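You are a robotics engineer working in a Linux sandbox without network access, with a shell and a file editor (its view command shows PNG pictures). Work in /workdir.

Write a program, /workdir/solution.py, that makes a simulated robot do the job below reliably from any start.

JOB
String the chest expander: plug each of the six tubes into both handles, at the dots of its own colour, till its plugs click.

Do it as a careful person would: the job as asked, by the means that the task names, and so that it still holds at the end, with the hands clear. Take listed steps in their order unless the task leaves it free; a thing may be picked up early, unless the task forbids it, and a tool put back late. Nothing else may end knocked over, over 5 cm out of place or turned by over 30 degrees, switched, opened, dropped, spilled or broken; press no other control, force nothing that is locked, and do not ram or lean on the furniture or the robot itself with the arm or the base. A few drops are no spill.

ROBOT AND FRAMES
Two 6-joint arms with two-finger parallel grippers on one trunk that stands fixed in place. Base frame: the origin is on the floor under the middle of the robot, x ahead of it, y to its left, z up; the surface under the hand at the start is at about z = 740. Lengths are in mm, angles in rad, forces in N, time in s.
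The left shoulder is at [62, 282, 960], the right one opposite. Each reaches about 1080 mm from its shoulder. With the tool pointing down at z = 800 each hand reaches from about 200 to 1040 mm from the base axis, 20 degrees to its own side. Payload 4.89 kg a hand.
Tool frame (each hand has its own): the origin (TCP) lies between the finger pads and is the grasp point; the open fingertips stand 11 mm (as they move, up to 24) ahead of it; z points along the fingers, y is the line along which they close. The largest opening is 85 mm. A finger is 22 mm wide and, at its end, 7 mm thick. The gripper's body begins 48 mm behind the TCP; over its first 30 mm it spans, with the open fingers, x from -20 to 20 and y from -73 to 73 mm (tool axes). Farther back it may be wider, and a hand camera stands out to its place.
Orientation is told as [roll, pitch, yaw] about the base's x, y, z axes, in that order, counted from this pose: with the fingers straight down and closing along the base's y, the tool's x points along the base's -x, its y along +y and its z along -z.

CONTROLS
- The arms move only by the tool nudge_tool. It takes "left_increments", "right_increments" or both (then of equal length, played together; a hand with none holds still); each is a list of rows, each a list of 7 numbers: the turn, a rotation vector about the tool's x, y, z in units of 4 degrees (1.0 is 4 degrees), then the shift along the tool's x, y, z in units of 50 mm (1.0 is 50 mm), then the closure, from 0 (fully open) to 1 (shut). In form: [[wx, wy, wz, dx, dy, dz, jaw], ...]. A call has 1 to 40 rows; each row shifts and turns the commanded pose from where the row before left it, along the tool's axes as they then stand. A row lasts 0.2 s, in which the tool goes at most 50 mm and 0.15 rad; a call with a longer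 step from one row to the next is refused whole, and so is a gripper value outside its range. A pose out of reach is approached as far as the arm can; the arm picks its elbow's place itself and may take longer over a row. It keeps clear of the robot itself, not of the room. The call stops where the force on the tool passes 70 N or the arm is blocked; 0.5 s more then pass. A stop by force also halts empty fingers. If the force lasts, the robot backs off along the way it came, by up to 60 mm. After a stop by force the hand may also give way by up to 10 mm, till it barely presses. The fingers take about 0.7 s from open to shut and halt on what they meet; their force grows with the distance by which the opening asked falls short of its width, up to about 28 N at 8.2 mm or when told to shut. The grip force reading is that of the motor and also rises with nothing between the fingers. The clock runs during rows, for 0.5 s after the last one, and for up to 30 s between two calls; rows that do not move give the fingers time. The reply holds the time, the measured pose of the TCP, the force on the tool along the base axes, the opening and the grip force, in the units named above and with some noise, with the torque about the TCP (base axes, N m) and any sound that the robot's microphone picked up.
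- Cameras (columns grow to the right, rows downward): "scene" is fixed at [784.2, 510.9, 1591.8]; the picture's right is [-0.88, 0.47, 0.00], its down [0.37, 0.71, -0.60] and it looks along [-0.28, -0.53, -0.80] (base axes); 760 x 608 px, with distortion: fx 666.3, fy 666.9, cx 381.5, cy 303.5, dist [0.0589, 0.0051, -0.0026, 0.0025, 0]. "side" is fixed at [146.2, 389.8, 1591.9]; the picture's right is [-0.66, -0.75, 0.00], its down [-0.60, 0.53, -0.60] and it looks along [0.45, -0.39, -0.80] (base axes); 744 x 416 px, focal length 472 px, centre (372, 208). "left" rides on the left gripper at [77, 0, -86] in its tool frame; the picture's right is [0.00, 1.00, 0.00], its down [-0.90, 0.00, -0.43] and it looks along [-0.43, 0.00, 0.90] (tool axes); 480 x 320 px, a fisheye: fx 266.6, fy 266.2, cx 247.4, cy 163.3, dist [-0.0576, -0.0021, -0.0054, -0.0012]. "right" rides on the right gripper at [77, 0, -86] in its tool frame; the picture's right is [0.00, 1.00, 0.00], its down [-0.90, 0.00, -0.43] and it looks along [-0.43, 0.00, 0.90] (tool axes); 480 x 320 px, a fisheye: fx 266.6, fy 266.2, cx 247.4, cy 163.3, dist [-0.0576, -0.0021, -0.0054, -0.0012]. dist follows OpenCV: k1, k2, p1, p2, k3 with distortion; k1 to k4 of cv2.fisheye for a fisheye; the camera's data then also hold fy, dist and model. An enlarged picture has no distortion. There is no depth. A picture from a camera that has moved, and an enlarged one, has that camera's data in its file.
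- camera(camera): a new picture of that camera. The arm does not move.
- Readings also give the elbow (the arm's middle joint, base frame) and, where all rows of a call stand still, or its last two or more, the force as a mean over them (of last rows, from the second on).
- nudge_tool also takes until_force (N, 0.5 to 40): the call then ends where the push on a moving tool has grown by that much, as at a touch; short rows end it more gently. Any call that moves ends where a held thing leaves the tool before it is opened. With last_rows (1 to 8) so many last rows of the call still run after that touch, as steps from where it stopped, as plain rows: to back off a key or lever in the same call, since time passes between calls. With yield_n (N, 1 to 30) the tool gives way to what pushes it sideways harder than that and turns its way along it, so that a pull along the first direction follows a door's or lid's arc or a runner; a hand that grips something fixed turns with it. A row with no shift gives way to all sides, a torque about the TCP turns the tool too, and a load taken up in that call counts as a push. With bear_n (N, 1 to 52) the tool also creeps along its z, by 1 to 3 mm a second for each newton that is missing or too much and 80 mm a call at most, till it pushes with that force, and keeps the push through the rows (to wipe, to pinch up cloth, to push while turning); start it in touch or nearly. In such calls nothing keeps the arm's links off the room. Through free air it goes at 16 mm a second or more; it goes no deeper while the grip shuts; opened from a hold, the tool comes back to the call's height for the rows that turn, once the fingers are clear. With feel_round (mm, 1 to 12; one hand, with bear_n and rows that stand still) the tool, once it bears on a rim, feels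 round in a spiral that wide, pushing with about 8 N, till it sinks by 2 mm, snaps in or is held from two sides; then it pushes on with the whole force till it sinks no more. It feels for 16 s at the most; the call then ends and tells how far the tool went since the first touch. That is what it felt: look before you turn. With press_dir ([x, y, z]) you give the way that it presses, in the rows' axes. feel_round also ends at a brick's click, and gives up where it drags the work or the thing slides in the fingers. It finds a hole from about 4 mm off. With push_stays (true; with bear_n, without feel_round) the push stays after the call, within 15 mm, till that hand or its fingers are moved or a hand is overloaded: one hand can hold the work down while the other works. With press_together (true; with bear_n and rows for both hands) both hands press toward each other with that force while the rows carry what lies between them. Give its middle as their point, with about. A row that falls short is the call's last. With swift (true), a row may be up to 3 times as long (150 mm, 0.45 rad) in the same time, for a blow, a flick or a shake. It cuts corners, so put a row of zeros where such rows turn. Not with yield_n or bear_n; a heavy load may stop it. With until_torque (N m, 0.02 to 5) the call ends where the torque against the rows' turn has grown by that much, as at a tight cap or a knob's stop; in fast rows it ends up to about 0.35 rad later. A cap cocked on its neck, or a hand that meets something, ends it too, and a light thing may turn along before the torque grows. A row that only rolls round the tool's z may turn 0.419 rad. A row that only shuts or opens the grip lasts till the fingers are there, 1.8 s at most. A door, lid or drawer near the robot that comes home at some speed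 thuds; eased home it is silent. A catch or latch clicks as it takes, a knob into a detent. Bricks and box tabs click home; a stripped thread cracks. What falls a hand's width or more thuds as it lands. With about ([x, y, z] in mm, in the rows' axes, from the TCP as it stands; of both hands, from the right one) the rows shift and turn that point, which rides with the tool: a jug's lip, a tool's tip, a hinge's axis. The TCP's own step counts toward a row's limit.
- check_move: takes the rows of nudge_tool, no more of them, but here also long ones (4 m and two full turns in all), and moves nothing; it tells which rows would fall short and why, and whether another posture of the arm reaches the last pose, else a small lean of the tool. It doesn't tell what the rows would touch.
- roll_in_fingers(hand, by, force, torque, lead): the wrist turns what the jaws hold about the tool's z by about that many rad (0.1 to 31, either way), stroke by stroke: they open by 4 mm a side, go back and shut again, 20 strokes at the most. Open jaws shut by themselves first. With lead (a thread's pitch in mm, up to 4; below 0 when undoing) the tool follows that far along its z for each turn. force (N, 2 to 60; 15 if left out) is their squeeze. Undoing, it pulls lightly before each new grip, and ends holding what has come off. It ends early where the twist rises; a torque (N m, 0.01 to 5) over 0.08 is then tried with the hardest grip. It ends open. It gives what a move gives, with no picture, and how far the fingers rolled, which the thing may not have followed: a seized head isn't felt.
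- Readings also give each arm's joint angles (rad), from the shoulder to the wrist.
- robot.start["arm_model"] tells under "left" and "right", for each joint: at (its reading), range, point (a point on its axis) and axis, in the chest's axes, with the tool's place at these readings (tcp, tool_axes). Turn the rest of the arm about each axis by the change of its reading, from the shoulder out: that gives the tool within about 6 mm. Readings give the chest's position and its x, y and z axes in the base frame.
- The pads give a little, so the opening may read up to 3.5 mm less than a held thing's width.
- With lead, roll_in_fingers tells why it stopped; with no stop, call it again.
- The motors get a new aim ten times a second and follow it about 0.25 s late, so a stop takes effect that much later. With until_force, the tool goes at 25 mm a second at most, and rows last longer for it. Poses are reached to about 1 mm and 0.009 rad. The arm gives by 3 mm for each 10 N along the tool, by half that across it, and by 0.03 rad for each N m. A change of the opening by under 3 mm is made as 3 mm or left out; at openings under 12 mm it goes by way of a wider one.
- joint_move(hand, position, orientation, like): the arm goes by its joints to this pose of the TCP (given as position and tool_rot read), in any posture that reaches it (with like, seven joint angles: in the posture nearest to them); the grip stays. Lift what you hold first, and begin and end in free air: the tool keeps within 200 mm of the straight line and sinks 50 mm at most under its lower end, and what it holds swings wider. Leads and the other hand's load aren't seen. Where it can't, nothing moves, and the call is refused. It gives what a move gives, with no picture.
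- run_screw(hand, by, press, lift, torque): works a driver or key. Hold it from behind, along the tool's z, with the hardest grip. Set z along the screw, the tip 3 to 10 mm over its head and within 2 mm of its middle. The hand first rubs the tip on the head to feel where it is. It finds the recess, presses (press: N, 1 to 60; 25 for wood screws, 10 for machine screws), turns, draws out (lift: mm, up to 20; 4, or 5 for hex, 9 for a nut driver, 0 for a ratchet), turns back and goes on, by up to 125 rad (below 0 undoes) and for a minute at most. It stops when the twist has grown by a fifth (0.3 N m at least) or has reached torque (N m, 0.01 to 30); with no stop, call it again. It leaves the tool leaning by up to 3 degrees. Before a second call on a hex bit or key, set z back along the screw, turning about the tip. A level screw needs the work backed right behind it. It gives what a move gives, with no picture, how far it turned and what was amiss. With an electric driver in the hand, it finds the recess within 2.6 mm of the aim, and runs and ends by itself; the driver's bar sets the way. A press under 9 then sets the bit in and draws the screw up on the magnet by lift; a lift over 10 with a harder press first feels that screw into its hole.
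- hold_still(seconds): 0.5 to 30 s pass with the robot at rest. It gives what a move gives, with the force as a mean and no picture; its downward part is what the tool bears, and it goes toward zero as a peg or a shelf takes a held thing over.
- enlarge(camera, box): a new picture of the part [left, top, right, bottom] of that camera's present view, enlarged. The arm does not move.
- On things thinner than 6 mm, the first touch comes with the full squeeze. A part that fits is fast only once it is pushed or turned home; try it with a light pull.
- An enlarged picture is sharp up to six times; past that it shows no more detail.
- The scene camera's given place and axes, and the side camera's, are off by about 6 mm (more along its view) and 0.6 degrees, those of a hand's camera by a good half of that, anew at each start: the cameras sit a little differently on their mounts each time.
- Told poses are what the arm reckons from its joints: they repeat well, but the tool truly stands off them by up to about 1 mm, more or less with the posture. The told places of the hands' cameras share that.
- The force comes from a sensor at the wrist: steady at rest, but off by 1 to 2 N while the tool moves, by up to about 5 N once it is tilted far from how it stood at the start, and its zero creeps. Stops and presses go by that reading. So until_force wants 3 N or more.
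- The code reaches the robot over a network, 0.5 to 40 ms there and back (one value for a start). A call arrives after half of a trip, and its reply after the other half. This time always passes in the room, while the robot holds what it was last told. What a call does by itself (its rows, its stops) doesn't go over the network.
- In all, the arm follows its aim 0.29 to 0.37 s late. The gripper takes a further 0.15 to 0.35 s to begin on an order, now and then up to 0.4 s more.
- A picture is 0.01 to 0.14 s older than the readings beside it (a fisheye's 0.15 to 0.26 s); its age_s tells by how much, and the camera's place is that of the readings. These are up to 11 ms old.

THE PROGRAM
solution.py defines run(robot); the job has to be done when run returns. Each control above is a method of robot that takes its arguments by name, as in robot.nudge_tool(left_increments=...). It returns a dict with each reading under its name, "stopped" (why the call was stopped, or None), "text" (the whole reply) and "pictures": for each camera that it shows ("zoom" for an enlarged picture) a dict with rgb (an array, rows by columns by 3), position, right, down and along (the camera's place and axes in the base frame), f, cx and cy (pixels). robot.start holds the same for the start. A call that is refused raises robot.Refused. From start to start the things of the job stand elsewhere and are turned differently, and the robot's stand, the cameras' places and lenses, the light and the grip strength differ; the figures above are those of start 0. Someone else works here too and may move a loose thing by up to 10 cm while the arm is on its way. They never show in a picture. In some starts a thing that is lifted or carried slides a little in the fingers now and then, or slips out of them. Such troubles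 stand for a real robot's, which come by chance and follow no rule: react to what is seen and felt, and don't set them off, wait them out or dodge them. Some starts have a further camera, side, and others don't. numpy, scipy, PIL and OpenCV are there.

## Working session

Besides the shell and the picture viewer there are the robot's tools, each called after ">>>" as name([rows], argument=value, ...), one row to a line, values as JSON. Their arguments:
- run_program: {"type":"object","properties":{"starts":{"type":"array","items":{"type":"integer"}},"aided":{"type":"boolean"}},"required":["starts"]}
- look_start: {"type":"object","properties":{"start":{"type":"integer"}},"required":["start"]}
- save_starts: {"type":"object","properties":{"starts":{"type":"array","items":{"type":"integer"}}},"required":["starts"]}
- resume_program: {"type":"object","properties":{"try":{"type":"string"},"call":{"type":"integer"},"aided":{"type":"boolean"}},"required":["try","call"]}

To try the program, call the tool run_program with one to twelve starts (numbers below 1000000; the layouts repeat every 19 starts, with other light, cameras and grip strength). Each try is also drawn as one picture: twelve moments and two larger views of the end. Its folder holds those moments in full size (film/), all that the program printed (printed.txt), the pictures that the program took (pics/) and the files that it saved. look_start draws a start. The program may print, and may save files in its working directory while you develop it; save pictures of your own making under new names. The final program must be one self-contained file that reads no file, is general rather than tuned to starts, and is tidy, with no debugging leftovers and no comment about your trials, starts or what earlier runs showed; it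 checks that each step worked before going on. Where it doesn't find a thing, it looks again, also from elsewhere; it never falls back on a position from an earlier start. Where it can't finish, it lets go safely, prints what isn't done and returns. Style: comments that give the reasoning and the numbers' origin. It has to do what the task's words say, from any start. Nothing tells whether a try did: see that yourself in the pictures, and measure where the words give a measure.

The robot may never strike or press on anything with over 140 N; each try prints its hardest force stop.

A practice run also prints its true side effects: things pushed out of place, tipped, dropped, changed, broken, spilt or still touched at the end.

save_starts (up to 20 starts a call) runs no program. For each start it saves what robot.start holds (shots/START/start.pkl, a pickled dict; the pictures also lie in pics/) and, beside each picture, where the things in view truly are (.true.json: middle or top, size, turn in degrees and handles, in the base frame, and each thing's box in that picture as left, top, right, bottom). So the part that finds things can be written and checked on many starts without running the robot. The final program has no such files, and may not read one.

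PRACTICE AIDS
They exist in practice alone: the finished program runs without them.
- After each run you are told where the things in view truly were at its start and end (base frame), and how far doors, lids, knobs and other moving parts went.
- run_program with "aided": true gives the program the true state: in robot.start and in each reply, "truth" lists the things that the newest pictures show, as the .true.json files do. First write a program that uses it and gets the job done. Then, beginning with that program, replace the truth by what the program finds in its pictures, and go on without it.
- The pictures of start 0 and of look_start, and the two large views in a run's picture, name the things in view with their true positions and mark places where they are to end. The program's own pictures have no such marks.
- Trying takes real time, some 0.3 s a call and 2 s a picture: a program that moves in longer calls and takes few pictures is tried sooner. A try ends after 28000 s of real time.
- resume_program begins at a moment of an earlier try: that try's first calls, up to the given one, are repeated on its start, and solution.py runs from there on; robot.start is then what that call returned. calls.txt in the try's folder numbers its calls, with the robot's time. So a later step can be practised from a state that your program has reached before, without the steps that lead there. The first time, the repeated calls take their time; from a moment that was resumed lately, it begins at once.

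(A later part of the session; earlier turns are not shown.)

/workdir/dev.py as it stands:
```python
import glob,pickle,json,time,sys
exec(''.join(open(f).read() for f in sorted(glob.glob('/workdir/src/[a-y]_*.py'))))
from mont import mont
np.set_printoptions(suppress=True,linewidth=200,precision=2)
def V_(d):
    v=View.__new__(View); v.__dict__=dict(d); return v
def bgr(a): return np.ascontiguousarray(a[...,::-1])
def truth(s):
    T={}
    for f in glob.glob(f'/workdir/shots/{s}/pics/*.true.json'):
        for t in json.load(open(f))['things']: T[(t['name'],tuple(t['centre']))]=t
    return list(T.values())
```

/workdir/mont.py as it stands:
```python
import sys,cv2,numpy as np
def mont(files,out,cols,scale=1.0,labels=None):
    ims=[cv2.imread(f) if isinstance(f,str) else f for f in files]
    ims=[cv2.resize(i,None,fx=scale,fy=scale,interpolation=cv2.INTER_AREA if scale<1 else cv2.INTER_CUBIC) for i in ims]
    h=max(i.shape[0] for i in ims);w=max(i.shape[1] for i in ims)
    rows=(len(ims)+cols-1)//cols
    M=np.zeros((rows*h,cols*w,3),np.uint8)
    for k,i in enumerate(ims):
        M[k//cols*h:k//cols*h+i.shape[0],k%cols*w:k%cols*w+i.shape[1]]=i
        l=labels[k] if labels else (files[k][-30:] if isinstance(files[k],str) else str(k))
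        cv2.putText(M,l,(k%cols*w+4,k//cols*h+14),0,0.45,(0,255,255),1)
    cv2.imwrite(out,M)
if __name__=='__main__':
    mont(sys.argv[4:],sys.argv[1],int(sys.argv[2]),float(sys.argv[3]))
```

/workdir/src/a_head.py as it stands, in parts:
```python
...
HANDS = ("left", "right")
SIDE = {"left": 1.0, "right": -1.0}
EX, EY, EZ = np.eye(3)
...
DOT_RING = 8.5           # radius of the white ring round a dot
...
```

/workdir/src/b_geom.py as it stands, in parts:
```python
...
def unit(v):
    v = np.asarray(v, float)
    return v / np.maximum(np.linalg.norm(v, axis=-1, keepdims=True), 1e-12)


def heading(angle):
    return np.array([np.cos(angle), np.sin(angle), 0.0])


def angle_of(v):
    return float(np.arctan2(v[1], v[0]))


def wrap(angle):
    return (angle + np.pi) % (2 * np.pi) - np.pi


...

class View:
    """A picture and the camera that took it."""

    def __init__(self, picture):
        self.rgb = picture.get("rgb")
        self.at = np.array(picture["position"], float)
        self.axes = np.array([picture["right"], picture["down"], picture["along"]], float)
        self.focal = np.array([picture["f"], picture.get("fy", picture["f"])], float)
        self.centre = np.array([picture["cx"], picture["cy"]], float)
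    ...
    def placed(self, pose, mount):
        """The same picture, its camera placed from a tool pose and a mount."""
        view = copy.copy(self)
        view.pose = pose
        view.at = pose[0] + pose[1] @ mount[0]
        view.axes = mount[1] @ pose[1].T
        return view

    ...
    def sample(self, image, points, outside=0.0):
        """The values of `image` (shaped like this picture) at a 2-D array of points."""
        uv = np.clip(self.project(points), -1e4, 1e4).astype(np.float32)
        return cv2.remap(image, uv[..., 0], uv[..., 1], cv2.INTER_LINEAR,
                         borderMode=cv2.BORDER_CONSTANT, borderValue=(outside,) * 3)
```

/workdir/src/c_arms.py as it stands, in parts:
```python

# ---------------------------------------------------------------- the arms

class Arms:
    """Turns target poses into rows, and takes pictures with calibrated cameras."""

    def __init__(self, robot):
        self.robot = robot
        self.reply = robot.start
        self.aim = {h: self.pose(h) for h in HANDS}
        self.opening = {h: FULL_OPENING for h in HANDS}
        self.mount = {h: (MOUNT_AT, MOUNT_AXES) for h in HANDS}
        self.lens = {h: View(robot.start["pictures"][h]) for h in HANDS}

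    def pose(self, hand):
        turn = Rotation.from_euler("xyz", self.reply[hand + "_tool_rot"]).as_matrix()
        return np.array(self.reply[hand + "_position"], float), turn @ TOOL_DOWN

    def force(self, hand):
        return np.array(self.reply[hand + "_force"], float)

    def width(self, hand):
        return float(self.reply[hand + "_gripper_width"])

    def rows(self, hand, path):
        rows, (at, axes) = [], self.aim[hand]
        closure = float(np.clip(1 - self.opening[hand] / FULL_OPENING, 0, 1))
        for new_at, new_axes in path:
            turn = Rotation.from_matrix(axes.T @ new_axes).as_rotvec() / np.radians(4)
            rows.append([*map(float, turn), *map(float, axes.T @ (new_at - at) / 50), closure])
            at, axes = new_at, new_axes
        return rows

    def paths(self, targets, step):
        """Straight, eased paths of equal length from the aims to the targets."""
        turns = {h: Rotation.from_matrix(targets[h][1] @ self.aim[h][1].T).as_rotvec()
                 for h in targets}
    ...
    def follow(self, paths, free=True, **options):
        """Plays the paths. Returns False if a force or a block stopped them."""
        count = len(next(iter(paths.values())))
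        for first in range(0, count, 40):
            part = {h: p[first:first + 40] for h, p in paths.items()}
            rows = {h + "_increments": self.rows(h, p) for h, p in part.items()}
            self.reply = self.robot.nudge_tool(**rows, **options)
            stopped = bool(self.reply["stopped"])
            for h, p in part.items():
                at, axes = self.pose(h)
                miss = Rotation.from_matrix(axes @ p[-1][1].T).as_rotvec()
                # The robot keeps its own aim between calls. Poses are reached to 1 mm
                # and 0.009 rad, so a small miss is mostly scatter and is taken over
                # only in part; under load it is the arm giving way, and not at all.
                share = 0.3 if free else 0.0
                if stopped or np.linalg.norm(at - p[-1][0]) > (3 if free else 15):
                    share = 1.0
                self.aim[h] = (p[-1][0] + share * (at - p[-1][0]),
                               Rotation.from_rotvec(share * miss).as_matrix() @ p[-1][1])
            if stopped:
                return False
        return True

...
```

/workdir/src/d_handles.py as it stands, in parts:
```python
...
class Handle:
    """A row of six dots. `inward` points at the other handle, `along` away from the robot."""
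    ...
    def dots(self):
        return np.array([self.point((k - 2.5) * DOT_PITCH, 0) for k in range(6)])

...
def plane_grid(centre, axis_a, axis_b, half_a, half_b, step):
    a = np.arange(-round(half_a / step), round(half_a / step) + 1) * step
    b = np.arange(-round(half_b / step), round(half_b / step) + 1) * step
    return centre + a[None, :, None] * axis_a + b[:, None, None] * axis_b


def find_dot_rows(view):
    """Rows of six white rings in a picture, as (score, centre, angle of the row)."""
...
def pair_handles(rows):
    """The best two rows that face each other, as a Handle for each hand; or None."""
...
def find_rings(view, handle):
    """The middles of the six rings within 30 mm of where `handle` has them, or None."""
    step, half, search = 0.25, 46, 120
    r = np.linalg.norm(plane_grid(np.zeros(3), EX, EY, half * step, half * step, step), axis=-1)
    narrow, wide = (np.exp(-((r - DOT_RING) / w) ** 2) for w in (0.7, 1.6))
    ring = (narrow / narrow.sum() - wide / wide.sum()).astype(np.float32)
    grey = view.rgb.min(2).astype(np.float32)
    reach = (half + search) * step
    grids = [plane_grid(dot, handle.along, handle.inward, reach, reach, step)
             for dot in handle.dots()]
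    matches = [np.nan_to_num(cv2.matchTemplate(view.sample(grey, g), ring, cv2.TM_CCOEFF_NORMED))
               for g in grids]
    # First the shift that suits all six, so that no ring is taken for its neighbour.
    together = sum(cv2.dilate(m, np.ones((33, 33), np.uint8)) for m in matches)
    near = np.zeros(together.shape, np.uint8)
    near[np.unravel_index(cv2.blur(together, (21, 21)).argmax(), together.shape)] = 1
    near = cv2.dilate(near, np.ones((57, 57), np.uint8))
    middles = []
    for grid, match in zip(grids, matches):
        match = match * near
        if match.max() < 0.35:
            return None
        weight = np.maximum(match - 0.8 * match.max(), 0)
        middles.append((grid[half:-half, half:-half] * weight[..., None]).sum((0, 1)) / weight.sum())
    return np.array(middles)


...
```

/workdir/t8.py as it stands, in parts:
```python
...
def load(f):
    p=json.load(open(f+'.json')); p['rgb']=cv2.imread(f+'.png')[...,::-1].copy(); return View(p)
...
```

View /workdir/v/a.png

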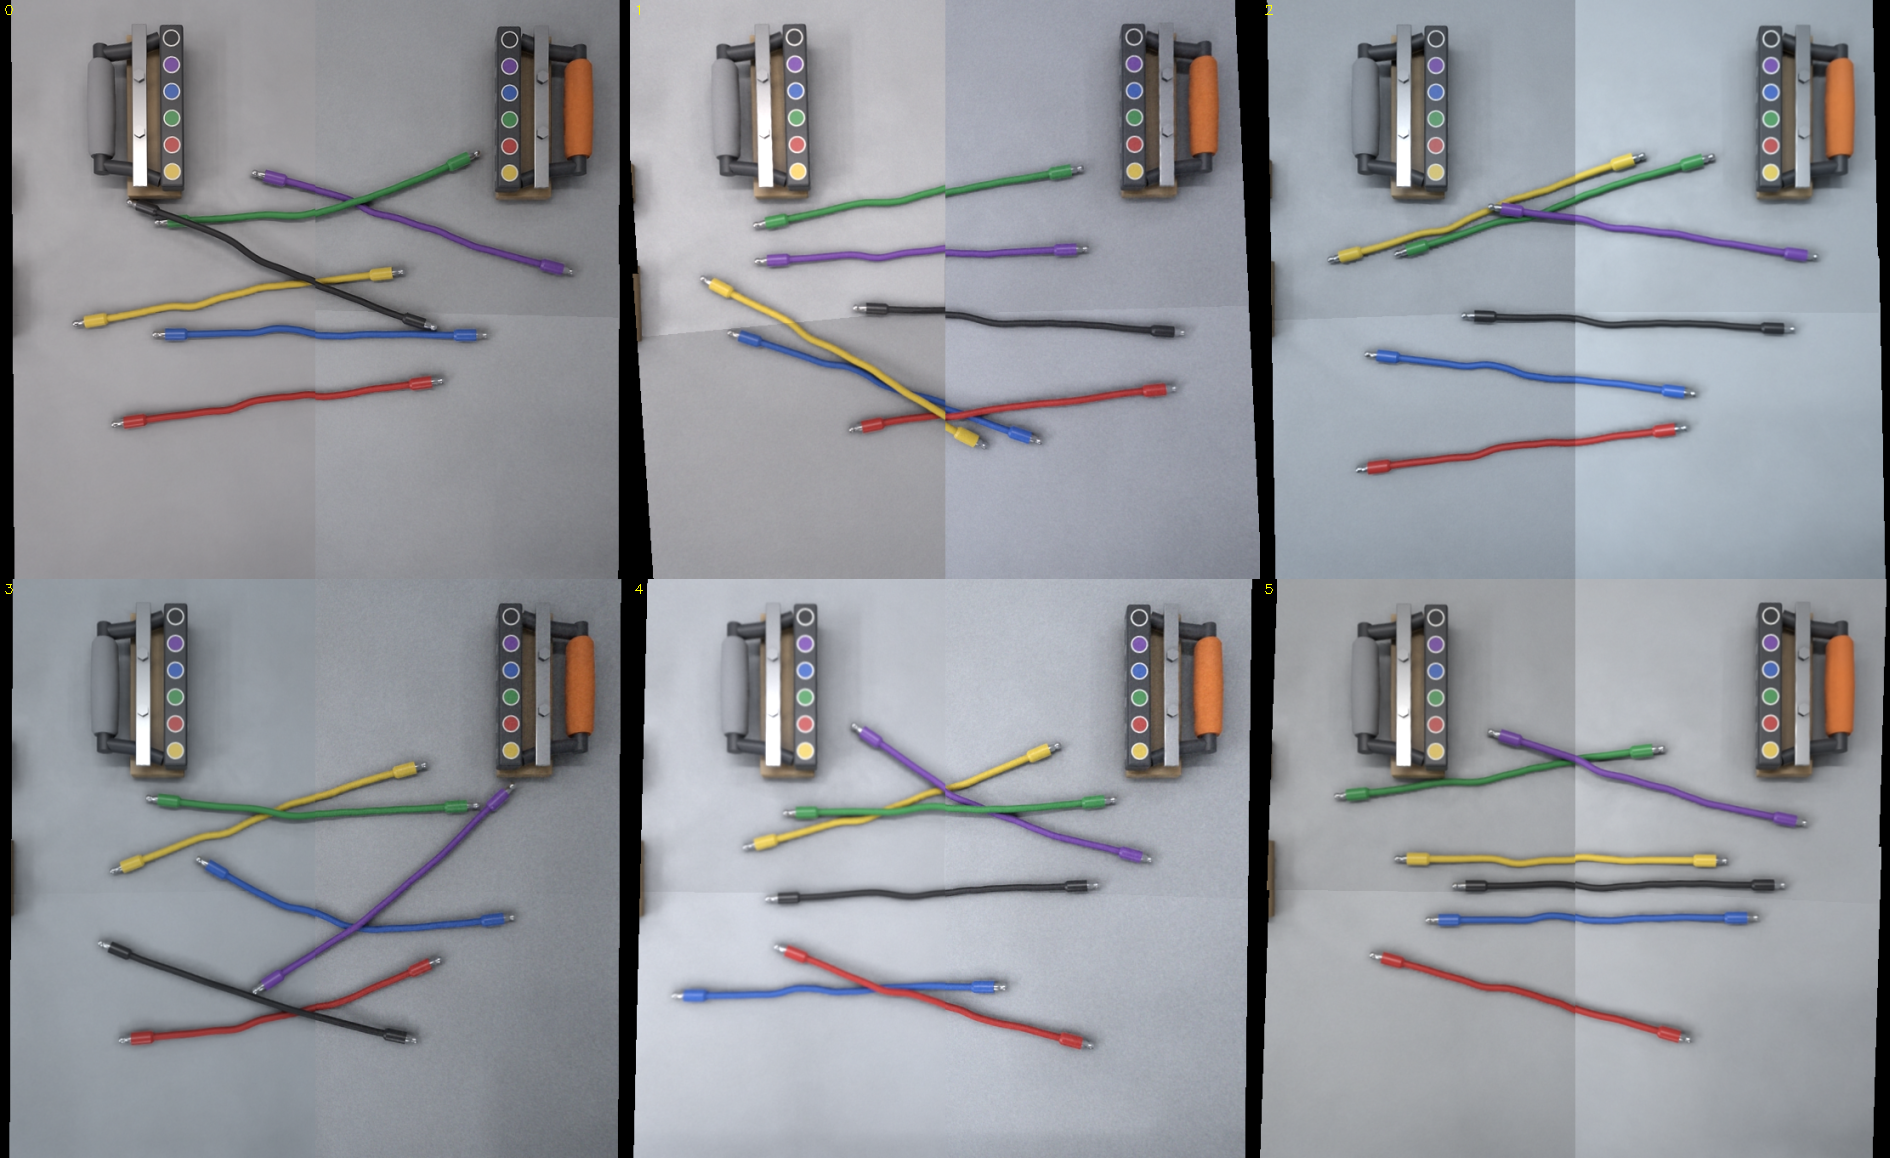

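```bash
cd /workdir && python3 -c "
from dev import *
st=pickle.load(open('shots/0/start.pkl','rb'))
print([k for k in st])
for h in HANDS:
    m=st['arm_model'][h]
    print(h, m if not isinstance(m,dict) else '')
    if isinstance(m,dict):
        for k,v in m.items(): print(k,v)
for s in range(19):
    st=pickle.load(open(f'shots/{s}/start.pkl','rb')); print(s,st['chest position'],st['chest axes'],st['left_position'],st['right_position'],list(st['pictures']))
"; cat runs/006_start1/printed.txt runs/006_start6/printed.txt; ls runs/006_start6/pics | head -40
```

```text
['stopped', 'text', 't', 'left_position', 'left_tool_rot', 'left_force', 'left_torque', 'left_gripper_width', 'left_grip_force', 'left_joint angles', 'left_elbow', 'right_position', 'right_tool_rot', 'right_force', 'right_torque', 'right_gripper_width', 'right_grip_force', 'right_joint angles', 'right_elbow', 'chest position', 'chest axes', 'pictures', 'arm_model']
left 
at [-0.01501, -0.01344, 0.0, 1.70047, 1.68599, 1.57045, -0.01292]
range [[-2.96706, 2.96706], [-1.65806, 1.95477], [0.0, 0.0], [0.03491, 2.86234], [-1.15192, 4.76475], [-2.96706, 2.96706], [-3.05433, 3.05433]]
point [[60.0, 420.0, 0.0], [62.1, 282.0, 0.0], [62.1, 282.0, 0.0], [54.4, 412.9, 425.0], [443.7, 418.7, 379.5], [445.6, 291.7, 379.5], [545.5, 293.2, 279.4]]
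axis [[0.0, 0.0, -1.0], [-0.0149, 0.9999, 0.0], [0.0, 0.0, 0.0], [-0.0149, 0.9999, 0.0], [0.0149, -0.9999, 0.0], [0.9999, 0.0149, -0.001], [0.001, 0.0004, 1.0]]
slides [False, False, False, False, False, False, False]
tcp [545.4, 293.1, 137.3]
tool_axes [[-1.0, -0.002, 0.001], [-0.002, 1.0, -0.0004], [-0.001, -0.0004, -1.0]]
right 
at [0.0288, 0.09111, 0.0, 1.7277, 1.81741, 1.56992, 0.0295]
range [[-2.96706, 2.96706], [-1.65806, 1.95477], [0.0, 0.0], [0.03491, 2.86234], [-1.15192, 4.76475], [-2.96706, 2.96706], [-3.05433, 3.05433]]
point [[60.0, -420.0, 0.0], [56.0, -282.1, 0.0], [56.0, -282.1, 0.0], [98.5, -411.9, 423.2], [478.3, -400.9, 327.0], [474.6, -274.0, 327.0], [574.4, -271.0, 226.9]]
axis [[0.0, 0.0, 1.0], [-0.0289, 0.9996, 0.0], [0.0, 0.0, 0.0], [-0.0289, 0.9996, 0.0], [0.0289, -0.9996, 0.0], [-0.9996, -0.0289, 0.0015], [-0.0015, 0.0008, -1.0]]
slides [False, False, False, False, False, False, False]
tcp [574.2, -270.9, 84.8]
tool_axes [[-1.0, 0.0006, 0.0015], [0.0006, 1.0, 0.0008], [-0.0015, 0.0008, -1.0]]
0 [-0.3, 0.2, 960.0] [[1.0, 0.0, 0.0], [0.0, 1.0, 0.0], [0.0, 0.0, 1.0]] [545.2, 293.1, 1097.4] [574.1, -270.8, 1044.7] ['scene', 'right', 'left', 'side']
1 [0.2, 0.1, 959.9] [[1.0, 0.0004, 0.0], [-0.0004, 1.0, 0.0], [0.0, 0.0, 1.0]] [569.8, 170.2, 1102.0] [652.8, -310.6, 1012.3] ['scene', 'right', 'left', 'side']
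2 [-0.0, -0.0, 959.9] [[1.0, 0.0, 0.0], [0.0, 1.0, 0.0], [0.0, 0.0, 1.0]] [681.4, 310.1, 1069.4] [688.8, -208.2, 998.6] ['scene', 'right', 'left', 'side']
3 [-0.0, -0.0, 960.0] [[1.0, 0.0, 0.0], [0.0, 1.0, 0.0], [0.0, 0.0, 1.0]] [695.8, 364.3, 1015.3] [520.7, -206.8, 1046.1] ['scene', 'right', 'left', 'side']
4 [0.0, 0.1, 960.0] [[1.0, 0.0004, 0.0], [-0.0004, 1.0, 0.0], [0.0, 0.0, 1.0]] [651.7, 197.2, 1047.5] [565.3, -368.5, 1078.2] ['scene', 'right', 'left', 'side']
5 [-0.2, -0.1, 960.1] [[1.0, 0.0, 0.0], [0.0, 1.0, 0.0], [0.0, 0.0, 1.0]] [628.0, 209.1, 1086.2] [554.0, -236.6, 1060.0] ['scene', 'right', 'left', 'side']
6 [-0.0, 0.0, 960.1] [[1.0, 0.0004, 0.0], [-0.0004, 1.0, 0.0], [0.0, 0.0, 1.0]] [602.3, 177.0, 1028.6] [584.8, -295.0, 1088.4] ['scene', 'right', 'left', 'side']
7 [-0.0, -0.1, 959.9] [[1.0, 0.0004, 0.0], [-0.0004, 1.0, 0.0], [0.0, 0.0, 1.0]] [617.2, 239.8, 1086.4] [609.2, -321.4, 1098.4] ['scene', 'right', 'left', 'side']
8 [0.2, 0.1, 959.8] [[1.0, 0.0004, 0.0], [-0.0004, 1.0, 0.0], [0.0, 0.0, 1.0]] [611.7, 269.6, 1038.2] [644.9, -343.1, 1053.6] ['scene', 'right', 'left', 'side']
9 [0.0, 0.1, 960.1] [[1.0, 0.0, 0.0], [0.0, 1.0, 0.0], [0.0, 0.0, 1.0]] [544.5, 268.3, 1020.9] [612.8, -227.0, 1089.9] ['scene', 'right', 'left', 'side']
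10 [0.0, -0.0, 959.9] [[1.0, 0.0, 0.0], [0.0, 1.0, 0.0], [0.0, 0.0, 1.0]] [528.0, 187.9, 1036.5] [638.3, -202.6, 1060.2] ['scene', 'right', 'left', 'side']
11 [-0.1, 0.1, 960.0] [[1.0, 0.0004, 0.0], [-0.0004, 1.0, 0.0], [0.0, 0.0, 1.0]] [629.3, 151.9, 1044.4] [574.7, -392.0, 1084.3] ['scene', 'right', 'left', 'side']
12 [0.0, 0.0, 960.3] [[1.0, 0.0004, 0.0], [-0.0004, 1.0, 0.0], [0.0, 0.0, 1.0]] [621.4, 194.1, 1070.2] [702.0, -346.1, 1049.8] ['scene', 'right', 'left', 'side']
13 [0.0, -0.1, 960.0] [[1.0, 0.0, 0.0], [0.0, 1.0, 0.0], [0.0, 0.0, 1.0]] [591.1, 332.2, 1066.0] [531.4, -179.0, 1063.5] ['scene', 'right', 'left', 'side']
14 [-0.1, -0.0, 959.9] [[1.0, 0.0004, 0.0], [-0.0004, 1.0, 0.0], [0.0, 0.0, 1.0]] [631.9, 168.3, 1007.3] [578.9, -343.1, 1017.9] ['scene', 'right', 'left', 'side']
15 [-0.1, -0.1, 960.0] [[1.0, 0.0, 0.0], [0.0, 1.0, 0.0], [0.0, 0.0, 1.0]] [528.0, 188.8, 1062.6] [600.6, -203.1, 1003.3] ['scene', 'right', 'left', 'side']
16 [-0.0, -0.1, 959.9] [[1.0, 0.0004, 0.0], [-0.0004, 1.0, 0.0], [0.0, 0.0, 1.0]] [538.6, 157.5, 1037.8] [469.3, -370.6, 1020.9] ['scene', 'right', 'left', 'side']
17 [-0.1, 0.0, 960.2] [[1.0, 0.0, 0.0], [0.0, 1.0, 0.0], [0.0, 0.0, 1.0]] [665.6, 262.7, 1038.1] [563.1, -204.0, 1102.2] ['scene', 'right', 'left', 'side']
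18 [-0.1, -0.1, 960.1] [[1.0, 0.0, 0.0], [0.0, 1.0, 0.0], [0.0, 0.0, 1.0]] [696.0, 275.1, 993.9] [595.3, -293.3, 1021.0] ['scene', 'right', 'left', 'side']
left True [-0.01  0.02  1.99] [912.03 123.58 782.53] 0.0019 0.013
right True [ 0.   -0.01 -6.56] [ 909.98 -266.21  782.45] 0.0069 0.006
left True [6.75 3.97 4.92] [903.85 129.57 782.72] 0.0092 0.074
right True [ 4.87 -0.23 -5.4 ] [ 909.48 -264.89  782.58] 0.0064 0.032
left True [ 5.82 -4.92  1.43] [914.67 123.72 784.46] 0.0144 0.207
right True [ 4.69  3.97 -6.28] [ 913.93 -263.17  782.85] 0.0071 0.074
left True [ 1.41 -1.05 -4.76] [911.47 122.57 788.92] 0.0062 0.196
right True [ 2.75  2.6  -8.81] [ 912.67 -262.76  784.55] 0.0052 0.074
left True [ 0.68 -1.9  -0.21] [911.54 122.69 783.95] 0.0268 0.273
right True [ 2.74  2.61 -7.89] [ 912.63 -262.75  783.61] 0.0073 0.09
span 385.4465087186491
True None
left True [ 0.  0. -2.] [863.33 124.19 782.47] 0.0014 0.018
no rings right 0 0
left True [ 0.21 -0.01 -2.57] [862.83 122.35 782.32] -0.0002 0.025
no rings right 0 -0.35
left True [ 0.42  1.32 -2.48] [861.45 122.21 782.18] -0.0003 0.031
no rings right 0.7 0
left True [ 0.67  0.64 -1.69] [861.77 122.6  781.62] -0.0015 0.056
right True [ 0.    0.   -1.04] [ 860.01 -266.95  782.48] -0.0031 0.006
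left True [ 0.27  0.71 -2.6 ] [861.87 122.54 782.35] -0.0016 0.108
right True [-1.84  3.87 -1.16] [ 862.44 -262.67  782.49] -0.0012 0.044
span 385.20738225780366
True None
000_left.json
000_left.png
000_right.json
000_right.png
000_scene.json
000_scene.png
000_side.json
000_side.png
004_zoom.json
004_zoom.png
005_zoom.json
005_zoom.png
007_zoom.json
007_zoom.png
008_zoom.json
008_zoom.png
011_zoom.json
011_zoom.png
012_zoom.json
012_zoom.png
014_zoom.json
014_zoom.png
015_zoom.json
015_zoom.png
018_zoom.json
018_zoom.png
019_zoom.json
019_zoom.png
021_zoom.json
021_zoom.png
022_zoom.json
022_zoom.png
023_zoom.json
023_zoom.png
024_zoom.json
024_zoom.png
```

```bash
cd /workdir && cut -c1-900 runs/007_start0/printed.txt | head -20; python3 - <<'E'
from dev import *
L=pickle.load(open('runs/006_start6/log.pkl','rb'))
L0=pickle.load(open('runs/006_start0/log.pkl','rb'))
ims=[]
for Lx,h in ((L,'right'),(L,'left'),(L0,'right'),(L0,'left')):
    v=V_(Lx['cal'][h][0][0]); H=Handle(*Lx['handles'][h]); v=v.placed(v.pose,Lx['mount'][h])
    g=plane_grid(H.centre,H.along,H.inward,100,25,.25)
    ims.append(bgr(v.sample(v.rgb,g)))
mont(ims,'v/a.png',2)
E
```

```text
every row is in reach
True None [ 620.3  199.9 1000. ]
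True None [ 620.   199.9 1000.3]
{'stopped': None, 'text': 'left hand would fall short: row 1 (row 1: joint 3 at its end (1 is at the shoulder); short by 73.0 mm and 0.0 rad; no clear posture reaches the last pose from here)', 'left hand would fall short': 'row 1 (row 1: joint 3 at its end (1 is at the shoulder); short by 73.0 mm and 0.0 rad; no clear posture reaches the last pose from here)', 'pictures': {}}
True None ['t: 25.9', 'left_position: [913.6, 112.7, 898.9]', 'left_tool_rot: [-0.004, 0.0, 1.571]', 'left_force: [-0.5, 0.1, -0.4]', 'left_torque: [-0.01, -0.07, 0.01]', 'left_gripper_width: 85.0', 'left_grip_force: 0.0', 'left_joint angles: [0.197, 1.335, 0.0, 0.024, 1.363, 1.573, 1.768]', 'left_elbow: [464.1, 331.9, 1058.9]', 'left hand out of reach, approached as far as the arm can: row 10 (row 10: joint 3 at its end (1 is at the shoulder); short by 29.0 mm and 0.0 rad)', "left joints allow a turn about the tool's z of: [4.712, -1.222]"] ['stopped', 'text', 't', 'left_position', 'left_tool_rot', 'left_force', 'left_torque', 'left_gripper_width', 'left_grip_force', 'left_joint angles', 'left_elbow', 'left hand out of reach, approached as far as the arm can', 'right_position', 'right_tool_rot', 'right_force', 'right_torque', 'right_gripper_width', 'right_grip_force', 'right_joint angle
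[600.1 200.1 901.2]
6.8 27.6
```

View /workdir/v/a.png

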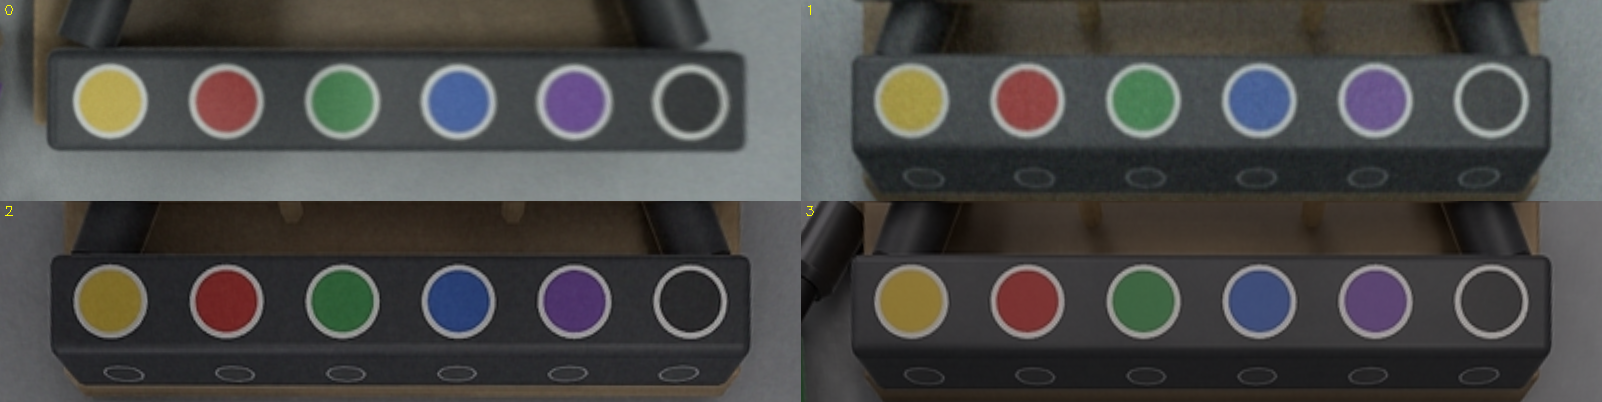

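```bash
cd /workdir && cat > t9.py <<'E'
from dev import *
from PIL import Image
def loadv(f):
    j=json.load(open(f[:-4]+'.json')); j['rgb']=np.array(Image.open(f).convert('RGB')); return j
j=loadv('runs/006_start6/pics/005_zoom.png'); print({k:v for k,v in j.items() if k!='rgb'})
step,half,search=0.25,48,120
r=np.linalg.norm(plane_grid(np.zeros(3),EX,EY,half*step,half*step,step),axis=-1)
T={}
for nm,(a,b) in dict(old=(.7,1.6),mid=(1.0,2.2),wide=(1.2,3)).items():
    n,w=(np.exp(-((r-DOT_RING)/x)**2) for x in (a,b)); T[nm]=(n/n.sum()-w/w.sum()).astype(np.float32)
T['plain']=np.exp(-((r-DOT_RING)/1.1)**2).astype(np.float32)
for s in (0,6,2):
  L=pickle.load(open(f'runs/006_start{s}/log.pkl','rb'))
  for f,h in (('004','left'),('005','right')):
    v=View(loadv(f'runs/006_start{s}/pics/{f}_zoom.png')); H=Handle(*L['handles'][h])
    grey=v.rgb.min(2).astype(np.float32); reach=(half+search)*step
    grids=[plane_grid(d,H.along,H.inward,reach,reach,step) for d in H.dots()]
    for nm,t in T.items():
        ms=[np.nan_to_num(cv2.matchTemplate(v.sample(grey,g),t,cv2.TM_CCOEFF_NORMED)) for g in grids]
        print(s,h,nm,np.array([m.max() for m in ms]),np.array([np.percentile(m,95) for m in ms]))
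E
python3 t9.py
```

```text
{'position': [859.7, -167.9, 1052.3], 'right': [1.0, -0.0036, 0.004], 'down': [-0.0051, -0.9023, 0.431], 'along': [0.002, -0.431, -0.9023], 'f': 587.0, 'cx': 240.8, 'cy': 245.3, 'age_s': 0.214}
0 left old [0.76 0.76 0.77 0.77 0.77 0.79] [0.04 0.05 0.05 0.05 0.05 0.04]
0 left mid [0.87 0.87 0.89 0.89 0.89 0.88] [0.06 0.07 0.07 0.06 0.06 0.06]
0 left wide [0.89 0.9  0.9  0.9  0.9  0.89] [0.07 0.08 0.08 0.08 0.07 0.08]
0 left plain [0.92 0.92 0.93 0.93 0.93 0.92] [0.1  0.11 0.1  0.1  0.1  0.11]
0 right old [0.83 0.84 0.84 0.83 0.84 0.84] [0.04 0.05 0.05 0.05 0.05 0.05]
0 right mid [0.92 0.92 0.92 0.92 0.91 0.91] [0.06 0.07 0.07 0.07 0.06 0.06]
0 right wide [0.92 0.92 0.92 0.91 0.9  0.9 ] [0.08 0.08 0.08 0.08 0.07 0.08]
0 right plain [0.93 0.92 0.92 0.91 0.9  0.9 ] [0.1  0.09 0.09 0.09 0.09 0.1 ]
6 left old [0.64 0.69 0.69 0.71 0.71 0.71] [0.04 0.04 0.05 0.04 0.04 0.04]
6 left mid [0.82 0.86 0.86 0.87 0.87 0.87] [0.07 0.06 0.07 0.06 0.06 0.06]
6 left wide [0.89 0.93 0.93 0.93 0.93 0.93] [0.09 0.08 0.08 0.08 0.08 0.08]
6 left plain [0.96 0.98 0.98 0.98 0.98 0.98] [0.14 0.11 0.11 0.1  0.1  0.12]
6 right old [0.69 0.7  0.7  0.7  0.69 0.69] [0.04 0.05 0.05 0.05 0.05 0.05]
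6 right mid [0.87 0.87 0.87 0.87 0.87 0.87] [0.06 0.07 0.07 0.07 0.07 0.07]
6 right wide [0.94 0.94 0.93 0.93 0.93 0.93] [0.08 0.08 0.09 0.08 0.08 0.09]
6 right plain [0.97 0.97 0.97 0.97 0.97 0.97] [0.11 0.11 0.11 0.11 0.11 0.12]
2 left old [0.77 0.77 0.77 0.76 0.76 0.76] [0.04 0.05 0.05 0.04 0.04 0.04]
2 left mid [0.9  0.9  0.9  0.89 0.89 0.88] [0.07 0.06 0.06 0.06 0.05 0.06]
2 left wide [0.93 0.93 0.93 0.92 0.92 0.91] [0.1  0.08 0.08 0.07 0.07 0.08]
2 left plain [0.96 0.96 0.96 0.96 0.95 0.94] [0.15 0.11 0.1  0.1  0.1  0.12]
2 right old [0.72 0.72 0.72 0.72 0.72 0.72] [0.04 0.05 0.05 0.05 0.05 0.05]
2 right mid [0.9  0.9  0.9  0.89 0.89 0.89] [0.06 0.07 0.07 0.07 0.07 0.07]
2 right wide [0.95 0.95 0.95 0.94 0.94 0.94] [0.08 0.09 0.09 0.09 0.09 0.09]
2 right plain [0.98 0.98 0.98 0.97 0.97 0.96] [0.11 0.11 0.11 0.11 0.11 0.12]
```

```bash
cd /workdir && cat > t9.py <<'E'
from dev import *
for s in range(10):
    st=pickle.load(open(f'shots/{s}/start.pkl','rb'))
    L=pickle.load(open(f'runs/006_start{s}/log.pkl','rb'))
    rows=[(n,r) for n,p in st['pictures'].items() for r in find_dot_rows(View(p))]
    H=pair_handles([r for n,r in rows])
    print(s,[ (H[h].centre-L['handles'][h][0]).round(1) for h in HANDS],[round(wrap(angle_of(H[h].inward)-angle_of(L['handles'][h][1])),3) for h in HANDS],[(n,round(r[0],2)) for n,r in rows])
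E
python3 t9.py
```

```text
0 [array([ 1.3, -7.7,  0.2]), array([ 3.8, -7. ,  1.1])] [-0.002, 0.003] [('scene', 0.85), ('scene', 0.8), ('right', 0.74), ('right', 0.73), ('left', 0.66), ('left', 0.65), ('side', 0.8), ('side', 0.5)]
1 [array([-6.5, -2.7, -1.5]), array([ 8.9, -4.2, -1.1])] [0.016, 0.035] [('scene', 0.79), ('scene', 0.69), ('right', 0.61), ('right', 0.61), ('left', 0.67), ('left', 0.62), ('side', 0.76), ('side', 0.7)]
2 [array([-0.3, -1.5,  1.1]), array([5.5, 5.2, 0.2])] [0.017, 0.018] [('scene', 0.84), ('scene', 0.72), ('right', 0.81), ('right', 0.74), ('left', 0.62), ('side', 0.71), ('side', 0.63)]
3 [array([-0.5,  1.1, -0.1]), array([-3.5,  1.1,  0.6])] [-0.006, -0.008] [('scene', 0.85), ('scene', 0.68), ('right', 0.75), ('left', 0.55), ('side', 0.85), ('side', 0.82)]
4 [array([ 2.8, -5.2, -0.2]), array([-7.2,  1.3,  0.6])] [-0.022, -0.026] [('scene', 0.79), ('scene', 0.66), ('right', 0.73), ('right', 0.71), ('left', 0.6), ('left', 0.47), ('side', 0.6)]
5 [array([  7.5, -20.2,  -0.2]), array([ -3.3, -10.9,  -0.1])] [-0.026, -0.024] [('scene', 0.82), ('scene', 0.61), ('right', 0.76), ('right', 0.52), ('left', 0.63), ('left', 0.61), ('side', 0.69), ('side', 0.65)]
6 [array([ -0.4, -20.5,   0.1]), array([ -2.4, -34.3,   0. ])] [-0.002, -0.003] [('scene', 0.85), ('scene', 0.78), ('right', 0.59), ('right', 0.56), ('left', 0.71), ('left', 0.58), ('side', 0.74), ('side', 0.63)]
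7 [array([-7.2,  2.6, -0. ]), array([-2.2,  2.7,  1.4])] [0.014, 0.009] [('scene', 0.84), ('scene', 0.68), ('right', 0.65), ('right', 0.58), ('left', 0.7), ('left', 0.68), ('side', 0.81), ('side', 0.64)]
8 [array([0.3, 3.2, 0.2]), array([-5. ,  7.1, -0.2])] [-0.012, -0.012] [('scene', 0.84), ('scene', 0.73), ('right', 0.71), ('right', 0.71), ('left', 0.53), ('side', 0.81), ('side', 0.67)]
9 [array([-2. , -3. ,  0.2]), array([-3.5, -8.6,  0.4])] [-0.001, 0.001] [('scene', 0.82), ('scene', 0.67), ('right', 0.63), ('right', 0.59), ('left', 0.66), ('side', 0.63), ('side', 0.6)]
```

```bash
cd /workdir && python3 - <<'E'
import re
p='src/d_handles.py'; s=open(p).read()
s=s.replace('''    narrow, wide = (np.exp(-((r - DOT_RING) / w) ** 2) for w in (0.7, 1.6))
    ring = (narrow / narrow.sum() - wide / wide.sum()).astype(np.float32)
''','''    ring = np.exp(-((r - DOT_RING) / 1.1) ** 2).astype(np.float32)
''').replace("match.max() < 0.35","match.max() < 0.6")
open(p,'w').write(s)

p='src/c_arms.py'; s=open(p).read()
s=s.replace('''# ---------------------------------------------------------------- the arms

''','''# ---------------------------------------------------------------- the arms

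class Reach:
    """Tells which tool poses an arm reaches, from the robot's model of that arm."""

    def __init__(self, model, chest):
        point, axis = np.array(model["point"], float), np.array(model["axis"], float)
        wrist = point[6] + axis[6] * ((point[5] - point[6]) @ axis[6])
        self.shoulder = point[0] + chest
        self.length = sum(np.linalg.norm(np.cross(point[b] - point[a], axis[1]))
                          for a, b in ((1, 3), (3, 4)))
        self.sideways = (wrist - point[0]) @ axis[1]
        self.knuckle = abs((wrist - point[5]) @ axis[5])
        self.hand = np.linalg.norm(wrist - model["tcp"])
        self.roll = model["range"][6][1]

    def allows(self, at, axes, spare=10.0):
        """True if the elbow keeps `spare` mm of bend and the last joint 0.1 rad of roll."""
        wrist = at - self.hand * axes[:, 2] - self.shoulder
        swing = angle_of(wrist) - np.arcsin(np.clip(self.sideways / np.hypot(*wrist[:2]), -1, 1))
        across = heading(swing + np.pi / 2)
        ahead = unit(np.cross(axes[:, 2], across))
        stretch = np.linalg.norm(wrist - self.knuckle * ahead - self.sideways * across)
        roll = np.arccos(np.clip(-axes[:, 0] @ ahead, -1, 1))
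        return stretch < self.length - spare and roll < self.roll - 0.1

    def lean(self, at, axes, pivot, about, spare=10.0):
        """The least turn about a line that brings the pose in reach; None over 0.6 rad."""
        for angle in np.outer(np.arange(0, 0.6, 0.01), [1, -1]).ravel():
            if self.allows(*turned((at, axes), pivot, angle * about), spare):
                return angle
        return None


''')
s=s.replace('''        self.lens = {h: View(robot.start["pictures"][h]) for h in HANDS}
''','''        self.lens = {h: View(robot.start["pictures"][h]) for h in HANDS}
        self.reach = {h: Reach(robot.start["arm_model"][h], robot.start["chest position"])
                      for h in HANDS}
''')
s=s.replace('''        """Plays the paths. Returns False if a force or a block stopped them."""''','''        """Plays the paths. Returns False if a force, a block or the reach ended them."""''')
s=s.replace('''            stopped = bool(self.reply["stopped"])
''','''            stopped = bool(self.reply["stopped"]) or "out of reach" in self.reply["text"]
''')
open(p,'w').write(s)

p='src/b_geom.py'; s=open(p).read()
s=s.replace('''class View:''','''def turned(pose, pivot, turn):
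    """The pose after a turn, given as a rotation vector, about `pivot`."""
    matrix = Rotation.from_rotvec(turn).as_matrix()
    return pivot + matrix @ (pose[0] - pivot), matrix @ pose[1]


class View:''')
open(p,'w').write(s)
E
cat > t9.py <<'E'
from dev import *
# check Reach against the forward model
st=pickle.load(open('shots/0/start.pkl','rb'))
rng=np.random.default_rng(0)
for h in HANDS:
    m=st['arm_model'][h]; R=Reach(m,st['chest position']); print(vars(R))
    pt,ax=np.array(m['point'],float),np.array(m['axis'],float)
    bad=0
    for t in range(2000):
        q=np.array(m['at'])+rng.uniform(-1,1,7)*[.6,.6,0,0,0,.5,0]; q[3]=rng.uniform(.04,1); q[4]=q[3]+q[1]+rng.uniform(-.5,.5); q[6]=rng.uniform(-3.05,3.05)
        P=(np.array(m['tcp'],float),np.array(m['tool_axes']))
        for j in range(6,-1,-1): P=turned(P,pt[j],unit(ax[j])*(q[j]-m['at'][j]))
        ok=R.allows(P[0]+st['chest position'],P[1])
        want=q[3]>.32 and abs(q[6])<2.954
        if ok!=want and abs(q[3]-.32)>.02: bad+=1; b=q
    print(bad)
E
python3 t9.py
```

```text
{'shoulder': array([ 59.7, 420.2, 960. ]), 'length': np.float64(817.0407054963666), 'sideways': np.float64(-133.98276419253003), 'knuckle': np.float64(100.01304599706995), 'hand': np.float64(242.09962308932657), 'roll': 3.05433}
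165
{'shoulder': array([  59.7, -419.8,  960. ]), 'length': np.float64(816.9313909465004), 'sideways': np.float64(133.98997687531903), 'knuckle': np.float64(99.99455912195593), 'hand': np.float64(242.05301984071397), 'roll': 3.05433}
82
```

```bash
cd /workdir && sed -i 's/q\[3\]=rng.uniform(.04,1);/q[1]=rng.uniform(.5,1.3); q[3]=rng.uniform(.04,1);/' t9.py && python3 t9.py | grep -v shoulder
cat > src/e_tubes.py <<'E'


# ---------------------------------------------------------------- seeing the tubes

def pigment(view):
    """Each pixel's log colour as (red-green, yellow-blue, brightness), less the table's."""
    mix = np.float32([[0.707, -0.707, 0], [0.408, 0.408, -0.816], [0.333, 0.333, 0.333]])
    image = np.log(cv2.GaussianBlur(view.rgb.astype(np.float32), (0, 0), 0.8) + 2) @ mix.T
    # Most of a picture is table. Its colour is fitted as a smooth surface, which takes
    # up the cast of the light and the falling off towards the corners.
    y, x = np.meshgrid(*(np.linspace(-1, 1, n) for n in image.shape[:2]), indexing="ij")
    terms = np.stack([x ** 0, x, y, x * x, x * y, y * y], -1).astype(np.float32)
    few_terms, few = terms[::6, ::6].reshape(-1, 6), image[::6, ::6].reshape(-1, 3)
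    grey = few[np.hypot(*few[:, :2].T) < 0.25]
    rest = few - np.r_[np.median(grey[:, :2], 0), np.percentile(grey[:, 2], 65)] if len(grey) else few
    for _ in range(4):
        bare = (np.hypot(*rest[:, :2].T) < 0.08) & (np.abs(rest[:, 2]) < 0.2)
        surface = np.linalg.lstsq(few_terms[bare], few[bare], rcond=None)[0]
        rest = few - few_terms @ surface
    return image - terms @ surface


def tint(colours, name):
    """How much of the colour `name` each value of pigment() shows, from 0 to 1."""
    chroma = np.hypot(colours[..., 0], colours[..., 1])
    if name == "black":
        return np.clip((-colours[..., 2] - 0.35) / 0.4, 0, 1) * np.clip((0.25 - chroma) / 0.1, 0, 1)
    off = np.abs(wrap(np.arctan2(colours[..., 1], colours[..., 0]) - np.radians(HUES[name])))
    return np.clip((chroma - 0.08) / 0.25, 0, 1) * np.clip((0.5 - off) / 0.2, 0, 1)
E
python3 - <<'E'
p='/workdir/src/a_head.py'; s=open(p).read()
s+='''
# The tubes, measured in the same way. Hues are in degrees, in the plane of pigment().
HUES = {"yellow": 82, "red": 32, "green": 158, "blue": -112, "purple": -55}
COLOURS = (*HUES, "black")
TUBE_RADIUS, PLUG_RADIUS = 4.5, 7.0
BARREL, PIN = 27.0, 15.0         # lengths of a plug's coloured body and of its steel pin
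TUBE_LENGTH = 367.0              # from one barrel's front to the other's
'''
open(p,'w').write(s)
E
cat > t10.py <<'E'
from dev import *
ims=[]
for s in (0,2,6):
    L=pickle.load(open(f'runs/006_start{s}/log.pkl','rb'))
    base=L['base']+6*EZ
    g=plane_grid(base,-EY,-EX,370,340,1.)
    out=np.zeros(g.shape,np.float32)
    for h,d in L['survey']:
        v=V_(d); im=v.sample(pigment(v),g); ok=v.sample(np.ones(v.rgb.shape[:2],np.float32),g)>.999
        ok&=(SIDE[h]*(g[...,1]-base[1])>0)|(out.sum(-1)==0)
        out[ok]=im[ok]
    col=dict(yellow=(0,220,220),red=(0,0,255),green=(0,200,0),blue=(255,80,0),purple=(200,0,160),black=(255,255,255))
    im=sum(tint(out,c)[...,None]*np.array(col[c]) for c in COLOURS)
    ims.append(np.clip(im,0,255).astype(np.uint8))
    ims.append(cv2.cvtColor(np.clip(200+out[...,2]*150,0,255).astype(np.uint8),cv2.COLOR_GRAY2BGR))
mont(ims[::2]+ims[1::2],'v/a.png',3,.85)
E
python3 t10.py
```

```text
0
0
```

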